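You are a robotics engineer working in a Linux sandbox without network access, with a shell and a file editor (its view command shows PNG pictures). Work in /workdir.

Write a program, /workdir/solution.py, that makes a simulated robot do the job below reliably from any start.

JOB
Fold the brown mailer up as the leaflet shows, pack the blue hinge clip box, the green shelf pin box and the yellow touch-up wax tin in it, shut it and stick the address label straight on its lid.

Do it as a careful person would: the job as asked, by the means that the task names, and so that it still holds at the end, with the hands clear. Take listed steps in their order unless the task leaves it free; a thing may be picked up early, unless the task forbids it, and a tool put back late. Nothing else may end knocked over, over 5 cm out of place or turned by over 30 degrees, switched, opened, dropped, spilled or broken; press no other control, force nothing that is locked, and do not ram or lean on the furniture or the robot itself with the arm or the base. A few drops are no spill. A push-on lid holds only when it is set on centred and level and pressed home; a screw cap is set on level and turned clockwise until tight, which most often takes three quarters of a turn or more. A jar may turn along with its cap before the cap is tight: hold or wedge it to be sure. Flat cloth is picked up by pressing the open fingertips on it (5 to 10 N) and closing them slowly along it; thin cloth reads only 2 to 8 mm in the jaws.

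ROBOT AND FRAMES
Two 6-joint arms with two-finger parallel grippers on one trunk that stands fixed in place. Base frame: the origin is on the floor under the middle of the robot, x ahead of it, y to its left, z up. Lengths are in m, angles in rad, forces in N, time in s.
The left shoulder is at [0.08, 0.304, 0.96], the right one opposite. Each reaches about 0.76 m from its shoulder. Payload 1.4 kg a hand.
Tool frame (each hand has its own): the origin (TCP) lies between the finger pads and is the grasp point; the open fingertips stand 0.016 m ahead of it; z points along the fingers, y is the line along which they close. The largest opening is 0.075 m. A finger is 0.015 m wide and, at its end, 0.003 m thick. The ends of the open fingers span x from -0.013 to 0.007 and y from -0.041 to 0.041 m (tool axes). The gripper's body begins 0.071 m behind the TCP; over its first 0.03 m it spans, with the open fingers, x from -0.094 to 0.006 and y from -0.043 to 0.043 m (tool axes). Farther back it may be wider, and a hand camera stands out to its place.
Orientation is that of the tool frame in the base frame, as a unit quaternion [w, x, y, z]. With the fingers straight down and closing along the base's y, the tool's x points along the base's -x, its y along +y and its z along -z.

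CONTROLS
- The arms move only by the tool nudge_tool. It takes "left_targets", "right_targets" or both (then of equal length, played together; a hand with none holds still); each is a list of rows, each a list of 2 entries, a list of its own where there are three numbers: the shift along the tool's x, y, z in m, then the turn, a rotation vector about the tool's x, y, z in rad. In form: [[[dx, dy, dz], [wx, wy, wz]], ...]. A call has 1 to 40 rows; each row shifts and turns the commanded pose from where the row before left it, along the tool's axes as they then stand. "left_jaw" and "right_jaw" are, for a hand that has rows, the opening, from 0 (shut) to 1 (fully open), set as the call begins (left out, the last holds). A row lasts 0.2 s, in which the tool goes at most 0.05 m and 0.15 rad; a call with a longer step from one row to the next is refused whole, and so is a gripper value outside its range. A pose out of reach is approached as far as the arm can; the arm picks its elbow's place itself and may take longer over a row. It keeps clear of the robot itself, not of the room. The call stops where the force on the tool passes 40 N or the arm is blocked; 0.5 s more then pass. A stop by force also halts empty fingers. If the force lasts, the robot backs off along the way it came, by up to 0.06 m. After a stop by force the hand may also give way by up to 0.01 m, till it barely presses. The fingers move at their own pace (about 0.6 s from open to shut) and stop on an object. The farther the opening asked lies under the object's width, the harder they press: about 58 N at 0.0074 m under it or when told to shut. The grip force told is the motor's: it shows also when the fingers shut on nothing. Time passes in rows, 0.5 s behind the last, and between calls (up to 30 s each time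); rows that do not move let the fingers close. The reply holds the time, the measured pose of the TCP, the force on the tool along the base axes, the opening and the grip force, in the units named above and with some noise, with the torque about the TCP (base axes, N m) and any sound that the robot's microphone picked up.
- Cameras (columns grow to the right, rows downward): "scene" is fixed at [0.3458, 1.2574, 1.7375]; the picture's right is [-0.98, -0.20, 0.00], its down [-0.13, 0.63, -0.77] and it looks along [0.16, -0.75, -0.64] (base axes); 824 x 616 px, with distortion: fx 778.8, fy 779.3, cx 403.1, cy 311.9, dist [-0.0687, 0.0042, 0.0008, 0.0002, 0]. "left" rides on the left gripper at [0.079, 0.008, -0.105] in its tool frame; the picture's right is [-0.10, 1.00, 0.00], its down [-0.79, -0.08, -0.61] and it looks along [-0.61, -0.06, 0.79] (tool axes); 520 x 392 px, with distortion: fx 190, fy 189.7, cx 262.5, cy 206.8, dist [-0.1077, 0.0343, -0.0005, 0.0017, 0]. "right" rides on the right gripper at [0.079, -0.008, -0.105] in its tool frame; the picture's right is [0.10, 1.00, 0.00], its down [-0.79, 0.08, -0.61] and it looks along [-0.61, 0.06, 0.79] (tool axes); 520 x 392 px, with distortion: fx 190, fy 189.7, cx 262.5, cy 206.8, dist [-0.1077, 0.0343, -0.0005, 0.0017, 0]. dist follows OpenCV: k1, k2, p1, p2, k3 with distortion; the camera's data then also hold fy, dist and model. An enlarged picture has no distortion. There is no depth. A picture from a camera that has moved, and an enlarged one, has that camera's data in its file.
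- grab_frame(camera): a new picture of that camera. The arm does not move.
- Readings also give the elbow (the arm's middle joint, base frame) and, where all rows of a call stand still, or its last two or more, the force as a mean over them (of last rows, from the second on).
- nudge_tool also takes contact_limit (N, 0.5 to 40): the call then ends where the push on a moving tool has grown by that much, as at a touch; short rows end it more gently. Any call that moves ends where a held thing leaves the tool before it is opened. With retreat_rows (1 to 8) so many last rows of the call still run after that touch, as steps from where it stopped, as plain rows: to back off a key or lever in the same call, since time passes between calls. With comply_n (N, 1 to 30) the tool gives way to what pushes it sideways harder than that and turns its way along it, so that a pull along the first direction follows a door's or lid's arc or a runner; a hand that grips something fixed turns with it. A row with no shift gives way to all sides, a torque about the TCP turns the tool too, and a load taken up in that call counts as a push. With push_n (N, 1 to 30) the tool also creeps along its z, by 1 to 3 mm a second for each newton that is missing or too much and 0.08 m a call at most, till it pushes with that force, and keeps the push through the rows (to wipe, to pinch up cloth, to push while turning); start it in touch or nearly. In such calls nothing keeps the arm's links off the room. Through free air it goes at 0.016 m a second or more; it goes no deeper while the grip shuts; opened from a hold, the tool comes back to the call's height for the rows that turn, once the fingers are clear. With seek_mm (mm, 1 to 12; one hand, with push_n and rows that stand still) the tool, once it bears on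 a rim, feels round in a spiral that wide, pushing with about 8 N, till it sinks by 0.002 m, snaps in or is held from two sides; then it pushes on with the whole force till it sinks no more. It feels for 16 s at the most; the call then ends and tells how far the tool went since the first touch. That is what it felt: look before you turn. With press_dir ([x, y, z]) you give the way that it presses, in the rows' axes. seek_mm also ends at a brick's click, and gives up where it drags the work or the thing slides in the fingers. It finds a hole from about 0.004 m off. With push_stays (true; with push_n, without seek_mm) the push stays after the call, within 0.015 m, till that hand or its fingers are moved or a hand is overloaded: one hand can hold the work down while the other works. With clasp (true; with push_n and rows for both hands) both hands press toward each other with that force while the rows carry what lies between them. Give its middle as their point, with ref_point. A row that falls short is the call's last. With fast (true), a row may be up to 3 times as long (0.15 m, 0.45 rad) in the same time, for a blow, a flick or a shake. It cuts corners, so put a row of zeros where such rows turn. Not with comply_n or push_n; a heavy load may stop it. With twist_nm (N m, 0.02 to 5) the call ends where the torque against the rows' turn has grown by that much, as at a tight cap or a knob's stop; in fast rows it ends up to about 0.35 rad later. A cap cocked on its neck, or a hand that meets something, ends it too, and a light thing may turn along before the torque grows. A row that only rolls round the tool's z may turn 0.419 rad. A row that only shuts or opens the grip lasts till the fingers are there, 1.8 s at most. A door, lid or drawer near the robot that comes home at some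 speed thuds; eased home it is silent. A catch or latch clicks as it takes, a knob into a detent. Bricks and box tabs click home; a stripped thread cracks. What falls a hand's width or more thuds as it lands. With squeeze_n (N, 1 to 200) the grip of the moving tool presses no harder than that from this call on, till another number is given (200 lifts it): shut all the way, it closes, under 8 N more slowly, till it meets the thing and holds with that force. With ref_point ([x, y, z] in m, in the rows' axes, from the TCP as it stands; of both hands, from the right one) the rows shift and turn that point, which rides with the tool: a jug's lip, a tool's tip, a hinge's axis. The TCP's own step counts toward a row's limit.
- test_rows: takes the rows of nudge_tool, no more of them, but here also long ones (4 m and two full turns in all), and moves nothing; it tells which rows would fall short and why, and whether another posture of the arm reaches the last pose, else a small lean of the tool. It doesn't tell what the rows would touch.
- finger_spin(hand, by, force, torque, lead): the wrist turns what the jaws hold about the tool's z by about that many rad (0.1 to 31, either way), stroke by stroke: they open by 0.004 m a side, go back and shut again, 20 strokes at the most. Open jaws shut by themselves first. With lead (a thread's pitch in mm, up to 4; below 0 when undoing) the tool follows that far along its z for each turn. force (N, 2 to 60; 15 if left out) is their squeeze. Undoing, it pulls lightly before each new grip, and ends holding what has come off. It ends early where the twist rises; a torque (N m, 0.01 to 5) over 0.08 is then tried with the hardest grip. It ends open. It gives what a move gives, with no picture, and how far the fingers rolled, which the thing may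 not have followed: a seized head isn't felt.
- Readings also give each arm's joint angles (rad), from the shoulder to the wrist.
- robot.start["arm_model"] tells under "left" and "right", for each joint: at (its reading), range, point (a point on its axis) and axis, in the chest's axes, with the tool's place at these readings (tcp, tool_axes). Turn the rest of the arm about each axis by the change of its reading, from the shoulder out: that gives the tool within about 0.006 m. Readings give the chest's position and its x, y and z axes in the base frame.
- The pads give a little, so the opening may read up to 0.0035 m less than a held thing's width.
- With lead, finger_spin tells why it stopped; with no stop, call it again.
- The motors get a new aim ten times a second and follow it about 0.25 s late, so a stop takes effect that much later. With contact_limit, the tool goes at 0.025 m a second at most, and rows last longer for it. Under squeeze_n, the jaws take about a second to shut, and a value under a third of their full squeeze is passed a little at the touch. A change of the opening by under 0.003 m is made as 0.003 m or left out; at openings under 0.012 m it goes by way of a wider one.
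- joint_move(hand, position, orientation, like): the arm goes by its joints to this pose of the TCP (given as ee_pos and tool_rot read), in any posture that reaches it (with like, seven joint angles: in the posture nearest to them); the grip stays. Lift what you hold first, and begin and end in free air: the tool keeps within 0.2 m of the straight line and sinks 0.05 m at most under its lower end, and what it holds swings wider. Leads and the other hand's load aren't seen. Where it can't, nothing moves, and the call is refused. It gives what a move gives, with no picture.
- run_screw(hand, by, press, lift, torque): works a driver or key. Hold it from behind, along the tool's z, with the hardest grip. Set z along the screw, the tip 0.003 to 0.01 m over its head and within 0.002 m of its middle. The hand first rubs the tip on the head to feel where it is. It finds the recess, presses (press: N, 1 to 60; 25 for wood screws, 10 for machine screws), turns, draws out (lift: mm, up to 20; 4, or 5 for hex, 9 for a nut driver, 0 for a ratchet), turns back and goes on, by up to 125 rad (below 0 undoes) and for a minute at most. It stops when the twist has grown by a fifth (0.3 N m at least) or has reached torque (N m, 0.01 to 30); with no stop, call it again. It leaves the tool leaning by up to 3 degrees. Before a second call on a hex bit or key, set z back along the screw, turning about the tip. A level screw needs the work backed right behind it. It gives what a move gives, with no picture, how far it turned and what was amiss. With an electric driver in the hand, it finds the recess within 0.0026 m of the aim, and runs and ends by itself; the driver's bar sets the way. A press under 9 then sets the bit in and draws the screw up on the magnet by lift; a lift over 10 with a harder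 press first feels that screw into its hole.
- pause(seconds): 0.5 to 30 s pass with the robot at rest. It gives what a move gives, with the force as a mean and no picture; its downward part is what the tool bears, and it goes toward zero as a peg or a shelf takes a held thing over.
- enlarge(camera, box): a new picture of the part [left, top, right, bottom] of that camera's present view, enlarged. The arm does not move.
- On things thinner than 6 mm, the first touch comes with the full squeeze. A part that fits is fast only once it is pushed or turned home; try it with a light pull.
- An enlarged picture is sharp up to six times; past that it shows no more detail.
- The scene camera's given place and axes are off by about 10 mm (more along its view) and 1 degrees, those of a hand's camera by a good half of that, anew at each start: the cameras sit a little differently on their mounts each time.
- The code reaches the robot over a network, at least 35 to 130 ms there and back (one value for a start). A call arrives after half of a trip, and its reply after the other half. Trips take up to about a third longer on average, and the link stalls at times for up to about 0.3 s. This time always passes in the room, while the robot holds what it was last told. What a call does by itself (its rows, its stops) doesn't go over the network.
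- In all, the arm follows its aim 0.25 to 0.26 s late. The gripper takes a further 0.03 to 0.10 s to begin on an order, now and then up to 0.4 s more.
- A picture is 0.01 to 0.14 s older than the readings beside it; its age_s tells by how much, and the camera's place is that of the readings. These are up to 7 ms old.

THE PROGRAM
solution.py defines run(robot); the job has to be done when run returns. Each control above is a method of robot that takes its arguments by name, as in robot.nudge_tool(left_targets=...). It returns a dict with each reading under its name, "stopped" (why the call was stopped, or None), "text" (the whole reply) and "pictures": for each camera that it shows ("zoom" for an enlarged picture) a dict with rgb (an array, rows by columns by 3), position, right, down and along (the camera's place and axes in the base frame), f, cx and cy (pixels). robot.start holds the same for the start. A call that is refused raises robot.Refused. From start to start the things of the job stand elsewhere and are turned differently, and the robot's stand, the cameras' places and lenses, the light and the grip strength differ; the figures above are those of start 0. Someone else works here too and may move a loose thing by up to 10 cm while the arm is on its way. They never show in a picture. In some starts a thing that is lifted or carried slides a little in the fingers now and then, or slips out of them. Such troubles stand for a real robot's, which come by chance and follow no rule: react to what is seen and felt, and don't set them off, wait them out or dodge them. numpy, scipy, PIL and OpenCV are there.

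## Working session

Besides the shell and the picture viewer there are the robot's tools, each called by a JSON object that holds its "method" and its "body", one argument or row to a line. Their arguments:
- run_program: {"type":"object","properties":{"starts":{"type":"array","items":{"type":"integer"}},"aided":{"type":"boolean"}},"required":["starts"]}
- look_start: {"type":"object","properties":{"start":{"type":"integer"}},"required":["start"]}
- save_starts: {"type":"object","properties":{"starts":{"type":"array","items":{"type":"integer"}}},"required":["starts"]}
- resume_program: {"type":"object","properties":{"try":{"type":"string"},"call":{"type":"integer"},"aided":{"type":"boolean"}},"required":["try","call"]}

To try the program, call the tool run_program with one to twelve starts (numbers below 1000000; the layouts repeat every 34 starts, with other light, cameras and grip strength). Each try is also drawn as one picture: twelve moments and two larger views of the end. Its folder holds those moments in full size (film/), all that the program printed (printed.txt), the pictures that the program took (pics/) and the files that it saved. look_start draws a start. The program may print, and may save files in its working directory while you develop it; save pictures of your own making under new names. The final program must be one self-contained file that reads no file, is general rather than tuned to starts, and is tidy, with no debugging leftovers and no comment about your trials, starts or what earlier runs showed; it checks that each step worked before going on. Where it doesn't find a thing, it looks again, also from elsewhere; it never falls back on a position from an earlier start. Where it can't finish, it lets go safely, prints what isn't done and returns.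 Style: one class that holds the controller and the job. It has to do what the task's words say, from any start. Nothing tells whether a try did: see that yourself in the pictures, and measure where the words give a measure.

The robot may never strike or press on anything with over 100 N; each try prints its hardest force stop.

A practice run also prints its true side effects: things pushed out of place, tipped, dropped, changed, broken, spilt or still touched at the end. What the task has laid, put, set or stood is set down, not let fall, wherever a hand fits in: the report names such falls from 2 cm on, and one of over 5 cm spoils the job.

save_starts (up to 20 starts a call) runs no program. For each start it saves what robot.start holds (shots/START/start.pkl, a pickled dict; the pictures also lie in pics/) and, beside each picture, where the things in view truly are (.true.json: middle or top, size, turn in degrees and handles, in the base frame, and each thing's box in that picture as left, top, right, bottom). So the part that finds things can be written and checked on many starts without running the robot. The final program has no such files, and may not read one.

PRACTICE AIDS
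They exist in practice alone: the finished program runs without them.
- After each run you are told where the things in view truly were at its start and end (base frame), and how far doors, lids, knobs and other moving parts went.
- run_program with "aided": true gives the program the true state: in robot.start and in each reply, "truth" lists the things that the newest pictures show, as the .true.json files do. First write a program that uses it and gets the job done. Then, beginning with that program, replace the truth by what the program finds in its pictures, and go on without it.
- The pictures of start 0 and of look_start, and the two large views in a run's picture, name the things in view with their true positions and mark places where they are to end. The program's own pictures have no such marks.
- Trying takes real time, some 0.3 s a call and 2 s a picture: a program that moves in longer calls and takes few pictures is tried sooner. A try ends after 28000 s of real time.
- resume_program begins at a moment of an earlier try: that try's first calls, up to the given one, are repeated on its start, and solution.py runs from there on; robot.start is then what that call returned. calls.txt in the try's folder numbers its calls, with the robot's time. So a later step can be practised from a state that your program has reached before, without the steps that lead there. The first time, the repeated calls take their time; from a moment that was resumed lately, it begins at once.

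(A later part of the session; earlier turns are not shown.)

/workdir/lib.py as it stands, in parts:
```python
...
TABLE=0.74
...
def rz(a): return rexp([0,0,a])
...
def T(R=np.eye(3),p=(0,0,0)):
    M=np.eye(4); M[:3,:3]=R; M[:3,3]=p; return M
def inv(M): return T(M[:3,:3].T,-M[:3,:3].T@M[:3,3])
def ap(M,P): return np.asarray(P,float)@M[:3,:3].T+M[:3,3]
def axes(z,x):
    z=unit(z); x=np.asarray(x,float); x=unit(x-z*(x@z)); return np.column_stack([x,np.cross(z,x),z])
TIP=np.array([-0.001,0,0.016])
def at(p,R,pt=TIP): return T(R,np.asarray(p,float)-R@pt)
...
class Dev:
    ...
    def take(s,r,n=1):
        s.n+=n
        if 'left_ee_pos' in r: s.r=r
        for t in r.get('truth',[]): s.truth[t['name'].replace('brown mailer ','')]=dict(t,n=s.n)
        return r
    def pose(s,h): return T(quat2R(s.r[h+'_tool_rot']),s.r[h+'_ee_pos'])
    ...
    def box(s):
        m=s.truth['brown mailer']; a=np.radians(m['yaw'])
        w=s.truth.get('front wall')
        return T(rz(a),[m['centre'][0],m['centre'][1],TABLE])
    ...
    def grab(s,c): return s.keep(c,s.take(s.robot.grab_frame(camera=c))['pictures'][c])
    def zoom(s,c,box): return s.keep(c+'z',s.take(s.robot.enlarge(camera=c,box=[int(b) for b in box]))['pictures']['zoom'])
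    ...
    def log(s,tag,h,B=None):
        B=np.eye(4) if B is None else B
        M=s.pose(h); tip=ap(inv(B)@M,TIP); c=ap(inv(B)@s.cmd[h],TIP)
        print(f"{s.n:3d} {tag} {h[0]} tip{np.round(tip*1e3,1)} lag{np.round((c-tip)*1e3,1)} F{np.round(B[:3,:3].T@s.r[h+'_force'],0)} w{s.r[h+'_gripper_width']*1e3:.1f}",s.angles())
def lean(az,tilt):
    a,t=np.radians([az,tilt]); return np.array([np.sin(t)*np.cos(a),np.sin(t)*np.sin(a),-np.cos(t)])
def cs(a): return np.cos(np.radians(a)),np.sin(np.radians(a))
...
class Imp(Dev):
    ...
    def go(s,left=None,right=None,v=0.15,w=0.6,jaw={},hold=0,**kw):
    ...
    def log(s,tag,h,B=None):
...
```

View /workdir/v/a.png

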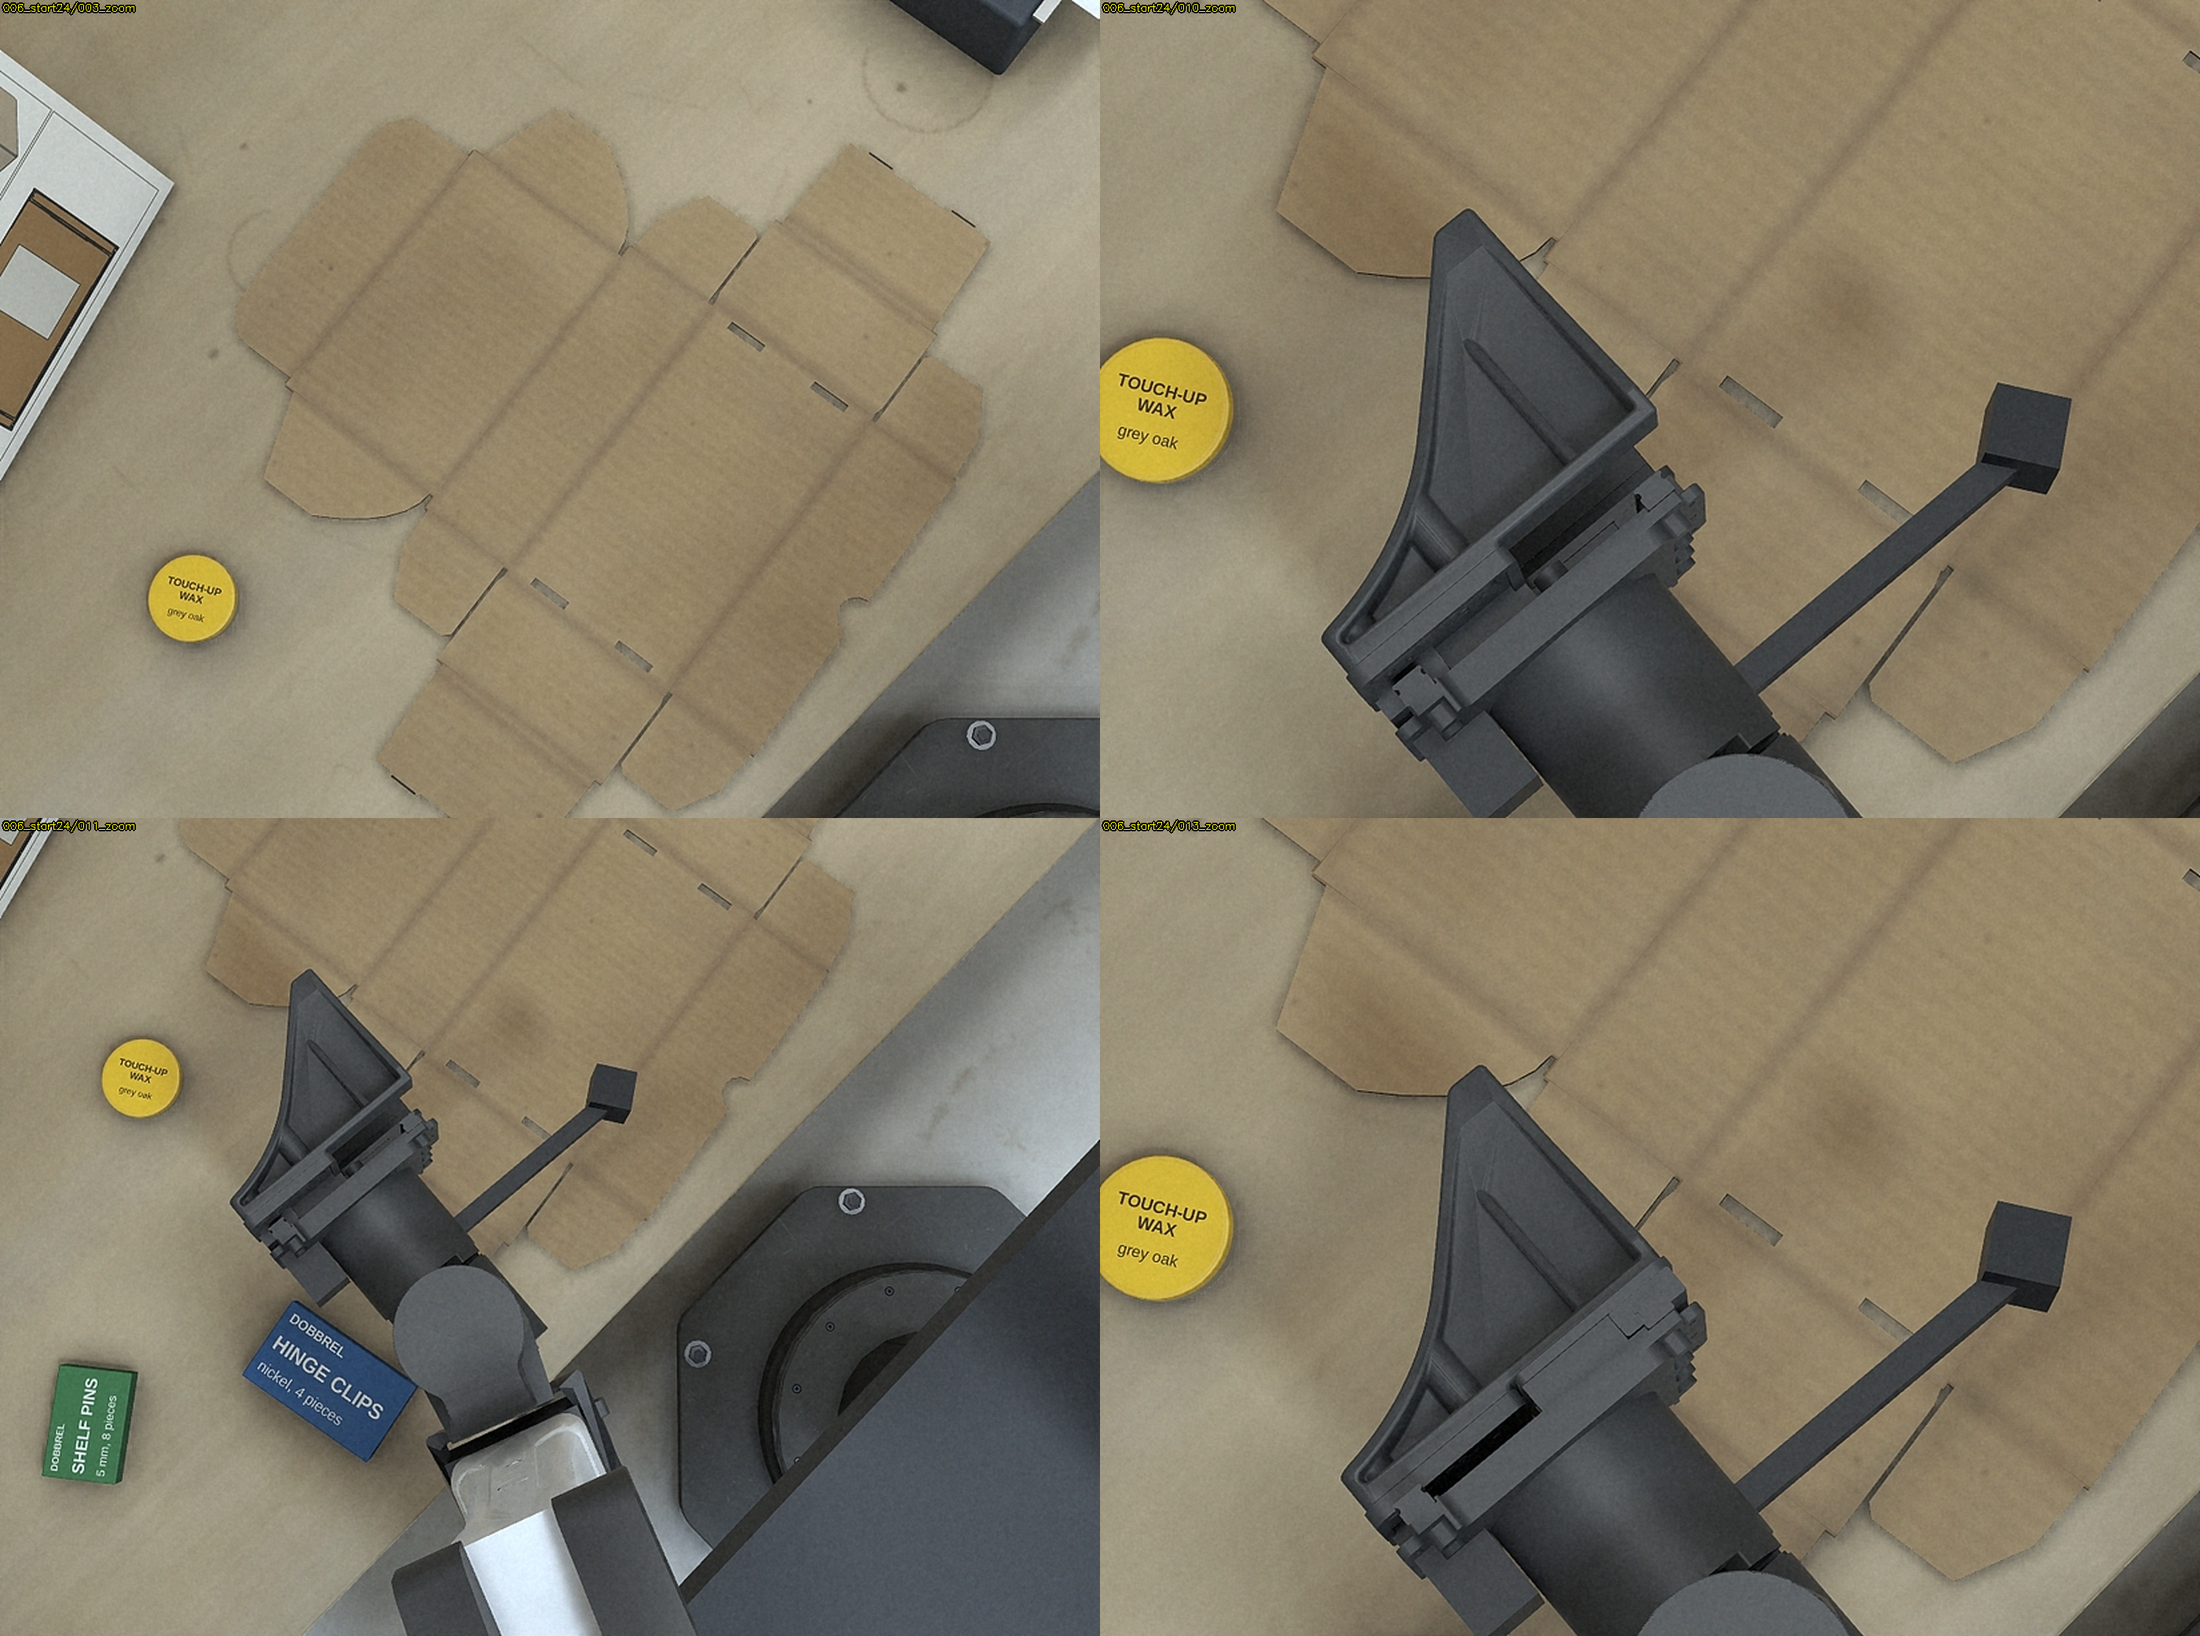

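```bash
cd /workdir; cat > exp5.py <<'EOF'
def run(robot):
    d=Imp(robot); d.scene=d.grab('scene'); B=d.box(); Rb=B[:3,:3]
    RL=axes(lean(20,35),[0,-1,0])
    L=lambda x,y,z,F=(0,0,0):(B@at([x,y,z],RL),Rb@F)
    Y=-0.077
    Rr=lambda x,z,t,F=(0,0,0):(B@at([x,Y,z],axes(lean(180,t),[0,-1,0])),Rb@F)
    d.go(left=L(-0.03,Y,0.1),right=Rr(0.16,0.1,15),jaw={'left':0,'right':0})
    d.go(left=L(-0.03,Y,0.01),right=Rr(0.16,0.01,15))
    d.go(left=[L(-0.03,Y,0.003),L(-0.03,Y,0.003,(0,0,-16))],right=[Rr(0.16,0,15),Rr(0.16,0,15,(0,0,-3))],v=0.03); d.log('down','right',B)
    zt=ap(inv(B)@d.pose('right'),TIP)[2]
    d.go(right=[Rr(0.148,zt,15,(-3,0,-3)),Rr(0.148,zt,15,(-6,0,-3))],left=L(-0.03,Y,0.003,(4,0,-16)),v=0.03); d.log('in','right',B)
    x0=ap(inv(B)@d.pose('right'),TIP)[0]
    d.go(right=Rr(x0,zt+0.004,20,(-6,0,1)),v=0.03); d.log('up','right',B)
    d.go(right=Rr(x0-0.001,zt+0.008,35,(-6,0,1)),v=0.03,w=0.3); d.log('up','right',B)
    d.go(right=Rr(x0-0.002,zt+0.010,50,(-6,0,1)),v=0.03,w=0.3); d.log('up','right',B); d.zoom('right',[130,100,390,296])
    d.go(right=Rr(x0-0.012,zt+0.003,50,(-2,0,0)),v=0.03); d.log('under','right',B); d.zoom('right',[130,100,390,296])
    def P(b,r=0.04):
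        c,s=cs(b); return Rr(0.0947+r*c+0.003*s,0.0015+r*s-0.003*c,50)
    lo=10
    for a in (30,60,90,120,150):
        d.go(right=[P(b) for b in range(lo,a+1,5)],left=L(-0.03,Y,0.003,(0,0,-14)),v=0.1,hold=3); d.log(f'push{a}','right',B)
        lo=max(5,a-90)
        d.go(right=[P(b) for b in range(a,lo-1,-5)],v=0.1); d.log(f'back','right',B)
    for t in (2,10):
        d.take(robot.pause(seconds=t)); d.log(f'wait{t}','right',B)
EOF
./mk exp5.py
```

```text
(no output)
```

{"method": "run_program", "body": {
  "starts": [32],
  "aided": true
}}

```text
start 32: the program ran to its end; ended at 67 s after 23 calls; force stops 0; side effects: sp box front is still touched; picture: runs/017_start32/film.png
truly, at the start (base frame, m): brown mailer middle [0.418, -0.009, 0.741], turned -96.0 degrees; blue hinge clip box middle [0.505, 0.387, 0.749], turned 174.0 degrees; brown mailer inside top [0.422, -0.01, 0.743], turned -96.0 degrees; green shelf pin box middle [0.487, 0.286, 0.748], turned 15.0 degrees; yellow touch-up wax tin middle [0.572, 0.26, 0.748], turned -102.0 degrees; address label middle [0.525, -0.321, 0.815], turned -111.0 degrees; brown mailer left front ear middle [0.347, 0.118, 0.741], turned to -0.0 degrees (shut 90.0, open 0.0); brown mailer left inner wall middle [0.438, 0.183, 0.741], turned to 0.0 degrees (shut 90.0, open 0.0); brown mailer left wall top middle [0.434, 0.151, 0.741], turned to 0.0 degrees (shut 90.0, open 0.0); brown mailer right inner wall middle [0.399, -0.202, 0.741], turned to 0.0 degrees (shut 90.0, open 0.0); brown mailer left outer wall middle [0.431, 0.118, 0.741], turned to -0.0 degrees (shut 90.0, open 0.0); label feeder middle [0.565, -0.336, 0.777], turned -111.0 degrees; brown mailer right wall top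 middle [0.403, -0.17, 0.741], turned to 0.0 degrees (shut 90.0, open 0.0); brown mailer right front ear middle [0.323, -0.12, 0.741], turned to -0.0 degrees (shut 90.0, open 0.0); brown mailer front wall middle [0.334, -0.001, 0.741], turned to 0.0 degrees (shut 90.0, open 0.0); brown mailer left back ear middle [0.513, 0.101, 0.741], turned to 0.0 degrees (shut 90.0, open 0.0)
truly, at the end (base frame, m): brown mailer middle [0.418, -0.009, 0.742], turned -96.0 degrees; blue hinge clip box middle [0.505, 0.387, 0.749], turned 174.0 degrees; brown mailer inside top [0.422, -0.01, 0.743], turned -96.0 degrees; green shelf pin box middle [0.487, 0.286, 0.748], turned 15.0 degrees; yellow touch-up wax tin middle [0.572, 0.26, 0.748], turned -102.0 degrees; address label middle [0.525, -0.321, 0.815], turned -111.0 degrees; brown mailer right front ear middle [0.323, -0.12, 0.742], turned to 0.0 degrees (shut 90.0, open 0.0); brown mailer front wall middle [0.334, -0.001, 0.741], turned to -0.0 degrees (shut 90.0, open 0.0); brown mailer left front ear middle [0.347, 0.118, 0.742], turned to 0.0 degrees (shut 90.0, open 0.0); brown mailer right outer wall middle [0.406, -0.137, 0.742], turned to -0.0 degrees (shut 90.0, open 0.0); brown mailer right wall top middle [0.402, -0.17, 0.742], turned to 0.0 degrees (shut 90.0, open 0.0); brown mailer right inner wall middle [0.399, -0.202, 0.742], turned to 0.0 degrees (shut 90.0, open 0.0); brown mailer left outer wall middle [0.431, 0.118, 0.742], turned to 0.0 degrees (shut 90.0, open 0.0); brown mailer left wall top middle [0.434, 0.151, 0.742], turned to -0.0 degrees (shut 90.0, open 0.0); brown mailer right back ear middle [0.49, -0.137, 0.742], turned to -0.0 degrees (shut 90.0, open 0.0); brown mailer left inner wall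 middle [0.438, 0.183, 0.742], turned to -0.0 degrees (shut 90.0, open 0.0)
truly, parts that move: brown mailer left front ear turns from 90 (shut) to 0 (open) degrees: -0 at the start, -0 to -0 on the way, 0 at the end; brown mailer left inner wall turns from 90 (shut) to 0 (open) degrees: 0 at the start, 0 to 0 on the way, -0 at the end; brown mailer left wall top turns from 90 (shut) to 0 (open) degrees: 0 at the start, 0 to 0 on the way, -0 at the end; brown mailer right inner wall turns from 90 (shut) to 0 (open) degrees: 0 at the start, 0 to 0 on the way, 0 at the end; brown mailer left outer wall turns from 90 (shut) to 0 (open) degrees: -0 at the start, -0 to -0 on the way, 0 at the end; brown mailer right wall top turns from 90 (shut) to 0 (open) degrees: 0 at the start, 0 to 0 on the way, 0 at the end; brown mailer right front ear turns from 90 (shut) to 0 (open) degrees: -0 at the start, -0 to 10.4 on the way, 0 at the end; brown mailer front wall turns from 90 (shut) to 0 (open) degrees: 0 at the start, 0 to 0 on the way, -0 at the end
  4 down r tip[160 -79 -0] err[0.4 -1.7 -0.5] F[0.2 0.2 -2.1]  box=[0.418, -0.009, 0.742] -96.0 t0
  5 in r tip[146 -76 0] err[-1.9 1.2 0.7] F[-5.7 -0.0 -2.5]  box=[0.418, -0.009, 0.742] -96.0 t0
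  6 up r tip[146 -75 5] err[-0.6 1.7 1.7] F[-6.8 -0.1 -0.9] rfe=5 box=[0.418, -0.009, 0.742] -96.0 t0
  7 up r tip[145 -75 9] err[-0.2 1.6 1.5] F[-6.2 0.0 0.7] rfe=10 box=[0.418, -0.009, 0.742] -96.0 t0
  8 up r tip[131 -79 22] err[-13.4 -2.2 12.2] F[0.4 -0.1 0.5]  box=[0.418, -0.009, 0.742] -96.0 t0
 10 under r tip[130 -79 6] err[-4.1 -2.2 3.1] F[-0.0 -0.1 -0.4]  box=[0.418, -0.009, 0.742] -96.0 t0
 12 push30 r tip[131 -78 20] err[-0.1 -1.1 0.8] F[-0.0 0.2 -0.2]  box=[0.418, -0.009, 0.742] -96.0 t0
 13 back r tip[134 -77 4] err[-0.4 0.3 1.9] F[-0.7 0.3 -0.9]  box=[0.418, -0.009, 0.742] -96.0 t0
 14 push60 r tip[117 -78 35] err[-0.7 -0.8 0.1] F[0.7 0.2 0.5]  box=[0.418, -0.009, 0.742] -96.0 t0
 15 back r tip[134 -76 4] err[-0.5 0.6 2.0] F[-0.2 0.1 -0.4]  box=[0.418, -0.009, 0.742] -96.0 t0
 16 push90 r tip[98 -78 42] err[0.1 -0.7 0.0] F[-0.5 0.2 -0.5]  box=[0.418, -0.009, 0.742] -96.0 t0
 17 back r tip[134 -76 4] err[-1.2 0.6 1.8] F[-0.3 0.0 -1.0]  box=[0.418, -0.009, 0.742] -96.0 t0
 18 push120 r tip[78 -78 37] err[0.6 -1.0 -1.0] F[-1.2 0.4 -0.8]  box=[0.418, -0.009, 0.742] -96.0 t0
 19 back r tip[131 -77 19] err[0.1 -0.3 -0.3] F[0.0 0.2 0.2]  box=[0.418, -0.009, 0.742] -96.0 t0
 20 push150 r tip[62 -77 24] err[0.3 0.3 -0.5] F[-0.9 0.2 -0.7]  box=[0.418, -0.009, 0.742] -96.0 t0
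 21 back r tip[118 -79 33] err[1.0 -2.0 -2.1] F[-0.7 0.3 -0.3]  box=[0.418, -0.009, 0.742] -96.0 t0
 22 wait2 r tip[118 -79 33] err[1.1 -2.0 -2.1] F[-1.2 0.2 -0.7]  box=[0.418, -0.009, 0.742] -96.0 t0
 23 wait10 r tip[119 -79 32] err[1.4 -2.2 -2.3] F[-1.2 0.2 -0.6]  box=[0.418, -0.009, 0.742] -96.0 t0
```

```bash
cd /workdir; cat > exp5.py <<'EOF'
def run(robot):
    d=Imp(robot); d.scene=d.grab('scene'); B=d.box(); Rb=B[:3,:3]
    RL=axes(lean(20,45),[0,-1,0])
    L=lambda x,y,z,F=(0,0,0):(B@at([x,y,z],RL),Rb@F)
    Y=-0.077
    Rr=lambda x,z,t,F=(0,0,0):(B@at([x,Y,z],axes(lean(180,t),[0,-1,0])),Rb@F)
    d.go(left=L(-0.06,Y,0.1),right=Rr(0.16,0.1,15),jaw={'left':0,'right':0})
    d.go(left=L(-0.06,Y,0.01),right=Rr(0.16,0.01,15))
    d.go(left=[L(-0.06,Y,0.003),L(-0.06,Y,0.003,(0,0,-16))],right=[Rr(0.16,0,15),Rr(0.16,0,15,(0,0,-3))],v=0.03)
    zt=ap(inv(B)@d.pose('right'),TIP)[2]
    d.go(right=[Rr(0.148,zt,15,(-3,0,-3)),Rr(0.148,zt,15,(-6,0,-3))],left=L(-0.06,Y,0.003,(4,0,-16)),v=0.03); d.log('in','right',B)
    r0=ap(inv(B)@d.pose('right'),TIP)[0]-0.0947
    def A(a,N=6):
        c,s=cs(a); return Rr(0.0947+r0*c,zt+r0*s,15-min(a,35),(-N*c-0.7*s,0,-N*s+0.7*c))
    for a in (15,30,45,60):
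        d.go(right=[A(b) for b in range(a-10,a+1,5)],v=0.05); d.log(f'arc{a}','right',B)
    d.go(right=[A(60,0),Rr(0.16,0.07,0)],left=L(-0.06,Y,0.003,(0,0,-10)),v=0.1); d.log('off','right',B)
    d.go(left=L(-0.06,Y,0.04),right=Rr(0.16,0.12,0))
    d.go(left=L(0,0,0.04)); d.go(left=[L(0,0.0,0.003),L(0,0.0,0.003,(0,0,-6)),L(0,-0.035,0.003,(0,-2,-6)),L(0,-0.035,0.003),L(0,-0.035,0.03)],v=0.05); d.log('drag','left',B)
    B=d.box(); Rb=B[:3,:3]
    X=0.04
    Rr=lambda y,z,t,F=(0,0,0):(B@at([X,y,z],axes(lean(90,t),[1,0,0])),Rb@F)
    d.go(left=L(0.0,0.0,0.02),right=[Rr(-0.135,0.1,25),Rr(-0.135,0.0,25)])
    d.go(left=[L(0,0.0,0.003),L(0,0.0,0.003,(0,0,-18))],right=Rr(-0.135,-0.018,25),v=0.05)
    d.go(right=Rr(-0.112,-0.018,25,(0,3,0)),v=0.05); d.log('in','right',B)
    d.go(right=Rr(-0.110,0.003,25,(0,4,2)),v=0.05); d.log('up','right',B); d.zoom('right',[130,100,390,296])
    def P(b,r=0.045):
        c,s=cs(b); return Rr(-0.0555-r*c-0.006*s,0.0015+r*s-0.006*c,25,(0,2*s,2*c))
    lo=20
    for a in (45,70,90,110,130,150):
        d.go(right=[P(b) for b in range(lo,a+1,5)],v=0.1,hold=3); d.log(f'push{a}','right',B)
        lo=max(20,a-80)
        d.go(right=[P(b) for b in range(a,lo-1,-5)],v=0.1); d.log(f'back','right',B)
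    for t in (2,10):
        d.take(robot.pause(seconds=t)); d.log(f'wait{t}','right',B)
EOF
./mk exp5.py
```

```text
(no output)
```

{"method": "run_program", "body": {
  "starts": [32],
  "aided": true
}}

```text
start 32: the program ran to its end; ended at 88 s after 32 calls; force stops 0; side effects: sp box is still touched; sp box front is still touched; picture: runs/018_start32/film.png
truly, at the start (base frame, m): brown mailer middle [0.418, -0.009, 0.741], turned -96.0 degrees; blue hinge clip box middle [0.505, 0.387, 0.749], turned 174.0 degrees; brown mailer inside top [0.422, -0.01, 0.743], turned -96.0 degrees; green shelf pin box middle [0.487, 0.286, 0.748], turned 15.0 degrees; yellow touch-up wax tin middle [0.572, 0.26, 0.748], turned -102.0 degrees; address label middle [0.525, -0.321, 0.815], turned -111.0 degrees; brown mailer left front ear middle [0.347, 0.118, 0.741], turned to -0.0 degrees (shut 90.0, open 0.0); brown mailer left inner wall middle [0.438, 0.183, 0.741], turned to 0.0 degrees (shut 90.0, open 0.0); brown mailer left wall top middle [0.434, 0.151, 0.741], turned to 0.0 degrees (shut 90.0, open 0.0); brown mailer right inner wall middle [0.399, -0.202, 0.741], turned to 0.0 degrees (shut 90.0, open 0.0); brown mailer left outer wall middle [0.431, 0.118, 0.741], turned to -0.0 degrees (shut 90.0, open 0.0); label feeder middle [0.565, -0.336, 0.777], turned -111.0 degrees; brown mailer right wall top middle [0.403, -0.17, 0.741], turned to 0.0 degrees (shut 90.0, open 0.0); brown mailer right front ear middle [0.323, -0.12, 0.741], turned to -0.0 degrees (shut 90.0, open 0.0); brown mailer front wall middle [0.334, -0.001, 0.741], turned to 0.0 degrees (shut 90.0, open 0.0); brown mailer left back ear middle [0.513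, 0.101, 0.741], turned to 0.0 degrees (shut 90.0, open 0.0)
truly, at the end (base frame, m): brown mailer middle [0.405, -0.006, 0.741], turned -95.0 degrees; blue hinge clip box middle [0.505, 0.387, 0.749], turned 174.0 degrees; brown mailer inside top [0.409, -0.007, 0.743], turned -95.0 degrees; green shelf pin box middle [0.487, 0.286, 0.748], turned 15.0 degrees; yellow touch-up wax tin middle [0.572, 0.26, 0.748], turned -102.0 degrees; address label middle [0.525, -0.321, 0.815], turned -111.0 degrees; brown mailer front wall middle [0.339, -0.001, 0.769], turned to 68.5 degrees (shut 90.0, open 0.0); brown mailer right front ear middle [0.335, -0.12, 0.77], turned to 12.8 degrees (shut 90.0, open 0.0); brown mailer back wall middle [0.49, -0.013, 0.742], turned to 0.0 degrees (shut 90.0, open 0.0); brown mailer left outer wall middle [0.416, 0.121, 0.742], turned to 0.1 degrees (shut 90.0, open 0.0); brown mailer left front ear middle [0.35, 0.118, 0.768], turned to 0.0 degrees (shut 90.0, open 0.0); brown mailer right outer wall middle [0.395, -0.134, 0.742], turned to 0.1 degrees (shut 90.0, open 0.0); brown mailer left back ear middle [0.498, 0.106, 0.742], turned to 0.0 degrees (shut 90.0, open 0.0); brown mailer left wall top middle [0.418, 0.154, 0.742], turned to 0.0 degrees (shut 90.0, open 0.0); brown mailer right wall top middle [0.392, -0.167, 0.742], turned to 0.0 degrees (shut 90.0, open 0.0); brown mailer right back ear middle [0.479, -0.132, 0.742], turned to 0.0 degrees (shut 90.0, open 0.0)
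truly, parts that move: brown mailer left front ear turns from 90 (shut) to 0 (open) degrees: -0 at the start, -0 to -0 on the way, 0 at the end; brown mailer left inner wall turns from 90 (shut) to 0 (open) degrees: 0 at the start, 0 to 0 on the way, -0 at the end; brown mailer left wall top turns from 90 (shut) to 0 (open) degrees: 0 at the start, 0 to 0 on the way, 0 at the end; brown mailer right inner wall turns from 90 (shut) to 0 (open) degrees: 0 at the start, 0 to 0 on the way, -0 at the end; brown mailer left outer wall turns from 90 (shut) to 0 (open) degrees: -0 at the start, -0 to 0.1 on the way, 0.1 at the end; brown mailer right wall top turns from 90 (shut) to 0 (open) degrees: 0 at the start, 0 to 0 on the way, 0 at the end; brown mailer right front ear turns from 90 (shut) to 0 (open) degrees: -0 at the start, -0 to 24.6 on the way, 12.8 at the end; brown mailer front wall turns from 90 (shut) to 0 (open) degrees: 0 at the start, 0 to 99.4 on the way, 68.5 at the end
n r tip[146 -75 0] err[-1.7 1.6 0.8] F[-5.7 -0.0 -2.5]  box=[0.418, -0.009, 0.742] -96.0 t0
  6 arc15 r tip[145 -76 12] err[0.5 1.4 -1.2] F[-5.9 -0.2 1.5] rfe=12 box=[0.418, -0.009, 0.742] -96.0 t0
  7 arc30 r tip[142 -76 23] err[2.3 0.9 -2.0] F[-6.1 -0.2 -1.0] rfe=25 box=[0.418, -0.009, 0.742] -96.0 t0
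  8 arc45 r tip[105 -72 30] err[-25.8 5.2 -6.5] F[-1.2 0.2 -1.6] rfe=13 box=[0.418, -0.009, 0.742] -96.0 t0
  9 arc60 r tip[93 -70 30] err[-27.4 7.1 -13.9] F[-0.0 0.3 1.3] rfe=13 box=[0.418, -0.009, 0.742] -96.0 t0
 10 off r tip[159 -76 70] err[-1.0 0.9 0.2] F[0.1 -0.2 0.2] rfe=13 box=[0.418, -0.009, 0.742] -96.0 t0
 13 drag l tip[-1 -36 27] err[-1.0 -0.8 -2.7] F[-0.9 -0.6 1.4] rfe=13 box=[0.402, -0.007, 0.741] -96.0 t0
 16 in r tip[39 -109 -16] err[-1.1 2.9 1.7] F[0.2 3.0 -1.8] rfe=13 box=[0.402, -0.007, 0.741] -96.0 t0
 17 up r tip[39 -108 1] err[-1.0 1.9 -2.3] F[0.3 3.2 2.6] fw=13 rfe=13 box=[0.402, -0.007, 0.741] -96.0 t0
 19 push45 r tip[40 -102 21] err[-0.4 -10.8 -8.0] F[0.7 3.2 3.1] fw=31 rfe=13 box=[0.402, -0.007, 0.741] -96.0 t0
 20 back r tip[39 -108 10] err[-0.6 -8.2 -1.6] F[0.2 3.3 0.3] fw=19 rfe=13 box=[0.402, -0.007, 0.741] -96.0 t0
 21 push70 r tip[40 -91 35] err[-0.0 -14.4 -6.8] F[0.5 5.0 0.6] fw=48 rfe=13 box=[0.402, -0.007, 0.741] -96.0 t0
 22 back r tip[40 -106 14] err[-0.0 -6.4 2.6] F[-0.1 4.0 -2.4] fw=24 rfe=13 box=[0.402, -0.007, 0.741] -96.0 t0
 23 push90 r tip[40 -77 43] err[0.1 -15.3 -3.8] F[0.4 6.1 -2.6] fw=65 rfe=13 box=[0.403, -0.007, 0.741] -96.0 t0
 24 back r tip[39 -100 16] err[-1.4 -0.5 4.7] F[0.0 2.4 -2.0] fw=34 rfe=13 box=[0.403, -0.007, 0.741] -96.0 t0
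 25 push110 r tip[40 -61 38] err[0.4 -15.5 -8.3] F[0.7 4.8 -1.0] fw=79 rfe=13 box=[0.403, -0.007, 0.741] -96.0 t0
 26 back r tip[40 -94 24] err[0.4 3.7 5.0] F[-0.3 0.9 -0.3] fw=45 rfe=13 box=[0.403, -0.007, 0.741] -96.0 t0
 27 push130 r tip[42 -50 33] err[1.7 -18.8 -7.3] F[0.5 5.2 -1.8] fw=98 rfe=13 box=[0.403, -0.007, 0.741] -96.0 t0
 28 back r tip[40 -84 37] err[0.2 5.3 5.3] F[-0.3 0.8 0.1] fw=59 rfe=13 box=[0.403, -0.007, 0.741] -96.0 t0
 29 push150 r tip[43 -51 19] err[3.2 -31.2 -10.1] F[0.7 7.6 -4.4] fw=99 rfe=13 box=[0.403, -0.007, 0.741] -96.0 t0
 30 back r tip[42 -72 44] err[1.6 4.6 2.4] F[-0.2 0.9 0.3] fw=69 rfe=13 box=[0.405, -0.006, 0.741] -95.0 t0
 31 wait2 r tip[42 -72 44] err[1.6 4.5 2.4] F[-0.3 0.8 0.5] fw=69 rfe=13 box=[0.405, -0.006, 0.741] -95.0 t0
 32 wait10 r tip[41 -72 44] err[1.5 4.3 2.5] F[-0.2 0.8 0.4] fw=68 rfe=13 box=[0.405, -0.006, 0.741] -95.0 t0
```

```bash
cd /workdir; cat runs/018_start32/calls.txt | cut -c1-100 | sed -n 10,22p; cat > exp6.py <<'EOF'
def run(robot):
    d=Imp(robot); B=T(rz(np.radians(-96)),[0.402,-0.007,TABLE]); Rb=B[:3,:3]
    RL=axes(lean(20,45),[0,-1,0])
    L=lambda x,y,z,F=(0,0,0):(B@at([x,y,z],RL),Rb@F)
    X=0.04
    Rr=lambda y,z,t,F=(0,0,0):(B@at([X,y,z],axes(lean(90,t),[1,0,0])),Rb@F)
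    def P(b,r=0.046):
        c,s=cs(b); f=4.5; return Rr(-0.0555-r*c-0.003*s,0.0015+r*s-0.003*c,np.interp(b,[20,70,120],[25,40,30]),(0,f*s,f*c))
    def O(b,r=0.055):
        c,s=cs(b); return Rr(-0.0555-r*c,0.0015+r*s,30)
    d.go(left=[L(0,0,0.02),L(-0.05,0.03,0.02),L(-0.05,0.03,0.003),L(-0.05,0.03,0.003,(0,0,-25))])
    lo=10
    for a,t in ((30,0),(60,0),(90,0),(90,15),(110,0),(130,0),(150,0),(150,10),(170,0)):
        d.go(right=[P(b) for b in range(lo,a+1,10)],v=0.1,hold=2)
        if t: d.take(robot.pause(seconds=t))
        m=d.truth['front wall']['now']
        d.go(right=[O(b) for b in range(a,9,-20)]+[Rr(-0.125,0.0,25)],v=0.15); r=d.truth['front wall']['now']
        d.take(robot.pause(seconds=5)); print(a,t,'max',m,'rest',r,d.truth['front wall']['now'],d.truth['brown mailer']['centre'])
EOF
./mk exp6.py
```

```text
10 13.8 s nudge_tool
11 15.1 s nudge_tool
12 16.4 s nudge_tool
13 20.1 s nudge_tool
14 24.3 s nudge_tool
15 26.3 s nudge_tool
16 27.5 s nudge_tool
17 28.8 s nudge_tool
18 28.9 s enlarge
19 31.3 s nudge_tool
20 33.2 s nudge_tool
21 36.6 s nudge_tool
22 39.4 s nudge_tool
```

{"method": "resume_program", "body": {
  "try": "018_start32",
  "call": 17,
  "aided": true
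}}

```text
start 32: the program ran to its end; ended at 159 s after 30 calls; force stops 0; side effects: sp box is still touched; picture: runs/019_start32/film.png
truly, at the start (base frame, m): brown mailer middle [0.418, -0.009, 0.741], turned -96.0 degrees; blue hinge clip box middle [0.505, 0.387, 0.749], turned 174.0 degrees; brown mailer inside top [0.422, -0.01, 0.743], turned -96.0 degrees; green shelf pin box middle [0.487, 0.286, 0.748], turned 15.0 degrees; yellow touch-up wax tin middle [0.572, 0.26, 0.748], turned -102.0 degrees; address label middle [0.525, -0.321, 0.815], turned -111.0 degrees; brown mailer left front ear middle [0.347, 0.118, 0.741], turned to -0.0 degrees (shut 90.0, open 0.0); brown mailer left inner wall middle [0.438, 0.183, 0.741], turned to 0.0 degrees (shut 90.0, open 0.0); brown mailer left wall top middle [0.434, 0.151, 0.741], turned to 0.0 degrees (shut 90.0, open 0.0); brown mailer right inner wall middle [0.399, -0.202, 0.741], turned to 0.0 degrees (shut 90.0, open 0.0); brown mailer left outer wall middle [0.431, 0.118, 0.741], turned to -0.0 degrees (shut 90.0, open 0.0); label feeder middle [0.565, -0.336, 0.777], turned -111.0 degrees; brown mailer right wall top middle [0.403, -0.17, 0.741], turned to 0.0 degrees (shut 90.0, open 0.0); brown mailer right front ear middle [0.323, -0.12, 0.741], turned to -0.0 degrees (shut 90.0, open 0.0); brown mailer front wall middle [0.334, -0.001, 0.741], turned to 0.0 degrees (shut 90.0, open 0.0); brown mailer left back ear middle [0.513, 0.101, 0.741], turned to 0.0 degrees (shut 90.0, open 0.0)
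truly, at the end (base frame, m): brown mailer middle [0.411, 0.03, 0.741], turned -95.0 degrees; blue hinge clip box middle [0.505, 0.387, 0.749], turned 174.0 degrees; brown mailer inside top [0.415, 0.029, 0.743], turned -95.0 degrees; green shelf pin box middle [0.487, 0.286, 0.748], turned 15.0 degrees; yellow touch-up wax tin middle [0.572, 0.26, 0.748], turned -102.0 degrees; address label middle [0.525, -0.321, 0.815], turned -111.0 degrees; brown mailer right front ear middle [0.317, -0.081, 0.747], turned to 13.0 degrees (shut 90.0, open 0.0); brown mailer front wall middle [0.326, 0.037, 0.741], turned to -0.0 degrees (shut 90.0, open 0.0); brown mailer back wall middle [0.496, 0.022, 0.741], turned to -0.0 degrees (shut 90.0, open 0.0); brown mailer left outer wall middle [0.422, 0.157, 0.742], turned to 0.1 degrees (shut 90.0, open 0.0); brown mailer left front ear middle [0.338, 0.156, 0.742], turned to 0.0 degrees (shut 90.0, open 0.0); brown mailer right outer wall middle [0.399, -0.098, 0.742], turned to 0.1 degrees (shut 90.0, open 0.0); brown mailer left back ear middle [0.505, 0.141, 0.742], turned to 0.1 degrees (shut 90.0, open 0.0); brown mailer left wall top middle [0.425, 0.19, 0.742], turned to 0.0 degrees (shut 90.0, open 0.0); brown mailer right wall top middle [0.396, -0.13, 0.742], turned to -0.0 degrees (shut 90.0, open 0.0); brown mailer right inner wall middle [0.393, -0.163, 0.742], turned to -0.0 degrees (shut 90.0, open 0.0)
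truly, parts that move: brown mailer left front ear turns from 90 (shut) to 0 (open) degrees: -0 at the start, -0 to -0 on the way, 0 at the end; brown mailer left inner wall turns from 90 (shut) to 0 (open) degrees: 0 at the start, 0 to 0 on the way, -0 at the end; brown mailer left wall top turns from 90 (shut) to 0 (open) degrees: 0 at the start, 0 to 0 on the way, 0 at the end; brown mailer right inner wall turns from 90 (shut) to 0 (open) degrees: 0 at the start, 0 to 0 on the way, -0 at the end; brown mailer left outer wall turns from 90 (shut) to 0 (open) degrees: -0 at the start, -0 to 0.1 on the way, 0.1 at the end; brown mailer right wall top turns from 90 (shut) to 0 (open) degrees: 0 at the start, 0 to 0 on the way, -0 at the end; brown mailer right front ear turns from 90 (shut) to 0 (open) degrees: -0 at the start, -0 to 24.6 on the way, 13 at the end; brown mailer front wall turns from 90 (shut) to 0 (open) degrees: 0 at the start, -1 to 13 on the way, -0 at the end
   !! 1 stops so far: 1 | stopped in row 11 (left hand): the arm was blocked; the commanded pose is now the measured one
   !! 2 stops so far: 1
   !! 3 stops so far: 1
30 0 max -0.9 rest -0.7 -0.7 [0.41, 0.03, 0.742]
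   !! 5 stops so far: 1
   !! 6 stops so far: 1
60 0 max -0.6 rest -0.4 -0.4 [0.41, 0.03, 0.742]
   !! 8 stops so far: 1
   !! 9 stops so far: 1
90 0 max -0.3 rest -0.3 -0.3 [0.41, 0.03, 0.742]
   !! 11 stops so far: 1
   !! 13 stops so far: 1
90 15 max -0.2 rest -0.2 -0.2 [0.41, 0.03, 0.742]
   !! 15 stops so far: 1
   !! 16 stops so far: 1
110 0 max -0.1 rest -0.1 -0.1 [0.411, 0.03, 0.742]
   !! 18 stops so far: 1
   !! 19 stops so far: 1
130 0 max -0.1 rest -0.0 -0.0 [0.411, 0.03, 0.742]
   !! 21 stops so far: 1
   !! 22 stops so far: 1
150 0 max -0.0 rest -0.0 -0.0 [0.411, 0.03, 0.742]
   !! 24 stops so far: 1
   !! 26 stops so far: 1
150 10 max -0.0 rest -0.0 -0.0 [0.411, 0.03, 0.742]
   !! 28 stops so far: 1
   !! 29 stops so far: 1
170 0 max -0.0 rest -0.0 -0.0 [0.411, 0.03, 0.741]
```

```bash
cd /workdir; cat > exp6.py <<'EOF'
def run(robot):
    d=Imp(robot); d.scene=d.grab('scene'); B=d.box(); Rb=B[:3,:3]
    RL=axes(lean(20,45),[0,-1,0])
    L=lambda x,y,z,F=(0,0,0):(B@at([x,y,z],RL),Rb@F)
    d.go(left=L(0,0,0.04),jaw={'left':0,'right':0}); d.go(left=[L(0,0.0,0.003),L(0,0.0,0.003,(0,0,-6)),L(0,-0.035,0.003,(0,-2,-6)),L(0,-0.035,0.003),L(0,-0.035,0.03)],v=0.05)
    B=d.box(); Rb=B[:3,:3]
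    X=0.04
    Rr=lambda y,z,t,F=(0,0,0):(B@at([X,y,z],axes(lean(90,t),[1,0,0])),Rb@F)
    def P(b,r=0.046):
        c,s=cs(b); f=4.5; return Rr(-0.0555-r*c-0.003*s,0.0015+r*s-0.003*c,np.interp(b,[20,70,120],[25,40,30]),(0,f*s,f*c))
    def O(b,r=0.055):
        c,s=cs(b); return Rr(-0.0555-r*c,0.0015+r*s,30)
    d.go(left=L(-0.05,0.03,0.02),right=[Rr(-0.135,0.1,25),Rr(-0.135,0.0,25)])
    d.go(left=[L(-0.05,0.03,0.003),L(-0.05,0.03,0.003,(0,0,-25))],right=Rr(-0.135,-0.018,25),v=0.05)
    d.go(right=Rr(-0.112,-0.018,25,(0,3,0)),v=0.05)
    d.go(right=Rr(-0.110,0.003,25,(0,4,2)),v=0.05)
    lo=10
    for a,t in ((30,0),(60,0),(90,0),(90,15),(110,0),(130,0),(150,0),(150,10),(170,0)):
        d.go(right=[P(b) for b in range(lo,a+1,10)],v=0.1,hold=2)
        if t: d.take(robot.pause(seconds=t))
        m=d.truth['front wall']['now']
        d.go(right=[O(b) for b in range(a,9,-20)]+[Rr(-0.125,0.0,25)],v=0.15); r=d.truth['front wall']['now']
        d.take(robot.pause(seconds=5)); print(a,t,'max',m,'rest',r,d.truth['front wall']['now'],d.truth['brown mailer']['centre'])
EOF
./mk exp6.py
```

```text
(no output)
```

{"method": "run_program", "body": {
  "starts": [32],
  "aided": true
}}

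```text
start 32: the program ran to its end; ended at 142 s after 36 calls; force stops 0; side effects: sp box is still touched; picture: runs/020_start32/film.png
truly, at the start (base frame, m): brown mailer middle [0.418, -0.009, 0.741], turned -96.0 degrees; blue hinge clip box middle [0.505, 0.387, 0.749], turned 174.0 degrees; brown mailer inside top [0.422, -0.01, 0.743], turned -96.0 degrees; green shelf pin box middle [0.487, 0.286, 0.748], turned 15.0 degrees; yellow touch-up wax tin middle [0.572, 0.26, 0.748], turned -102.0 degrees; address label middle [0.525, -0.321, 0.815], turned -111.0 degrees; brown mailer left front ear middle [0.347, 0.118, 0.741], turned to -0.0 degrees (shut 90.0, open 0.0); brown mailer left inner wall middle [0.438, 0.183, 0.741], turned to 0.0 degrees (shut 90.0, open 0.0); brown mailer left wall top middle [0.434, 0.151, 0.741], turned to 0.0 degrees (shut 90.0, open 0.0); brown mailer right inner wall middle [0.399, -0.202, 0.741], turned to 0.0 degrees (shut 90.0, open 0.0); brown mailer left outer wall middle [0.431, 0.118, 0.741], turned to -0.0 degrees (shut 90.0, open 0.0); label feeder middle [0.565, -0.336, 0.777], turned -111.0 degrees; brown mailer right wall top middle [0.403, -0.17, 0.741], turned to 0.0 degrees (shut 90.0, open 0.0); brown mailer right front ear middle [0.323, -0.12, 0.741], turned to -0.0 degrees (shut 90.0, open 0.0); brown mailer front wall middle [0.334, -0.001, 0.741], turned to 0.0 degrees (shut 90.0, open 0.0); brown mailer left back ear middle [0.513, 0.101, 0.741], turned to 0.0 degrees (shut 90.0, open 0.0)
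truly, at the end (base frame, m): brown mailer middle [0.428, -0.013, 0.741], turned -84.0 degrees; blue hinge clip box middle [0.505, 0.387, 0.749], turned 174.0 degrees; brown mailer inside top [0.432, -0.012, 0.743], turned -84.0 degrees; green shelf pin box middle [0.487, 0.286, 0.748], turned 15.0 degrees; yellow touch-up wax tin middle [0.572, 0.26, 0.748], turned -102.0 degrees; address label middle [0.525, -0.321, 0.815], turned -111.0 degrees; brown mailer left outer wall middle [0.414, 0.114, 0.741], turned to 0.0 degrees (shut 90.0, open 0.0); brown mailer front wall middle [0.345, -0.022, 0.751], turned to 19.5 degrees (shut 90.0, open 0.0); brown mailer left back ear middle [0.498, 0.115, 0.742], turned to 0.0 degrees (shut 90.0, open 0.0); brown mailer back wall middle [0.512, -0.003, 0.741], turned to 0.0 degrees (shut 90.0, open 0.0); brown mailer left wall top middle [0.41, 0.147, 0.742], turned to -0.0 degrees (shut 90.0, open 0.0); brown mailer left front ear middle [0.333, 0.097, 0.751], turned to 0.0 degrees (shut 90.0, open 0.0); brown mailer left inner wall middle [0.406, 0.179, 0.742], turned to 0.0 degrees (shut 90.0, open 0.0); brown mailer right front ear middle [0.359, -0.14, 0.751], turned to 0.0 degrees (shut 90.0, open 0.0); brown mailer left lid wing middle [0.584, 0.114, 0.742], turned to 0.0 degrees (shut 90.0, open 0.0); brown mailer lid middle [0.595, 0.006, 0.741], turned to -0.0 degrees (shut 90.0, open 0.0)
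truly, parts that move: brown mailer left front ear turns from 90 (shut) to 0 (open) degrees: -0 at the start, -0 to -0 on the way, 0 at the end; brown mailer left inner wall turns from 90 (shut) to 0 (open) degrees: 0 at the start, 0 to 0 on the way, 0 at the end; brown mailer left wall top turns from 90 (shut) to 0 (open) degrees: 0 at the start, 0 to 0 on the way, -0 at the end; brown mailer right inner wall turns from 90 (shut) to 0 (open) degrees: 0 at the start, 0 to 0 on the way, 0 at the end; brown mailer left outer wall turns from 90 (shut) to 0 (open) degrees: -0 at the start, -0 to 0.1 on the way, 0 at the end; brown mailer right wall top turns from 90 (shut) to 0 (open) degrees: 0 at the start, 0 to 0 on the way, -0 at the end; brown mailer right front ear turns from 90 (shut) to 0 (open) degrees: -0 at the start, -0 to -0 on the way, 0 at the end; brown mailer front wall turns from 90 (shut) to 0 (open) degrees: 0 at the start, 0 to 46.5 on the way, 19.5 at the end
30 0 max 19.8 rest 4.0 4.0 [0.409, -0.009, 0.741]
60 0 max 5.9 rest 5.9 5.9 [0.41, -0.009, 0.741]
90 0 max 46.5 rest 19.6 19.6 [0.428, -0.013, 0.741]
90 15 max 19.6 rest 19.6 19.5 [0.428, -0.013, 0.741]
110 0 max 19.5 rest 19.5 19.5 [0.428, -0.013, 0.741]
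130 0 max 19.5 rest 19.5 19.5 [0.428, -0.013, 0.741]
150 0 max 19.5 rest 19.5 19.5 [0.428, -0.013, 0.741]
150 10 max 19.5 rest 19.5 19.5 [0.428, -0.013, 0.741]
170 0 max 19.5 rest 19.5 19.5 [0.428, -0.013, 0.741]
```

```bash
cd /workdir; ls runs/020_start32/film; python3 -c "
import cv2
im=cv2.imread('runs/020_start32/film.png'); print(im.shape); cv2.imwrite('v/a.png',cv2.resize(im,None,fx=1400/im.shape[1],fy=1400/im.shape[1],interpolation=cv2.INTER_AREA))"
```

```text
00_0s.png
01_7s.png
02_19s.png
03_25s.png
04_39s.png
05_63s.png
06_77s.png
07_88s.png
08_101s.png
09_106s.png
10_129s.png
11_142s.png
(1000, 1280, 3)
```

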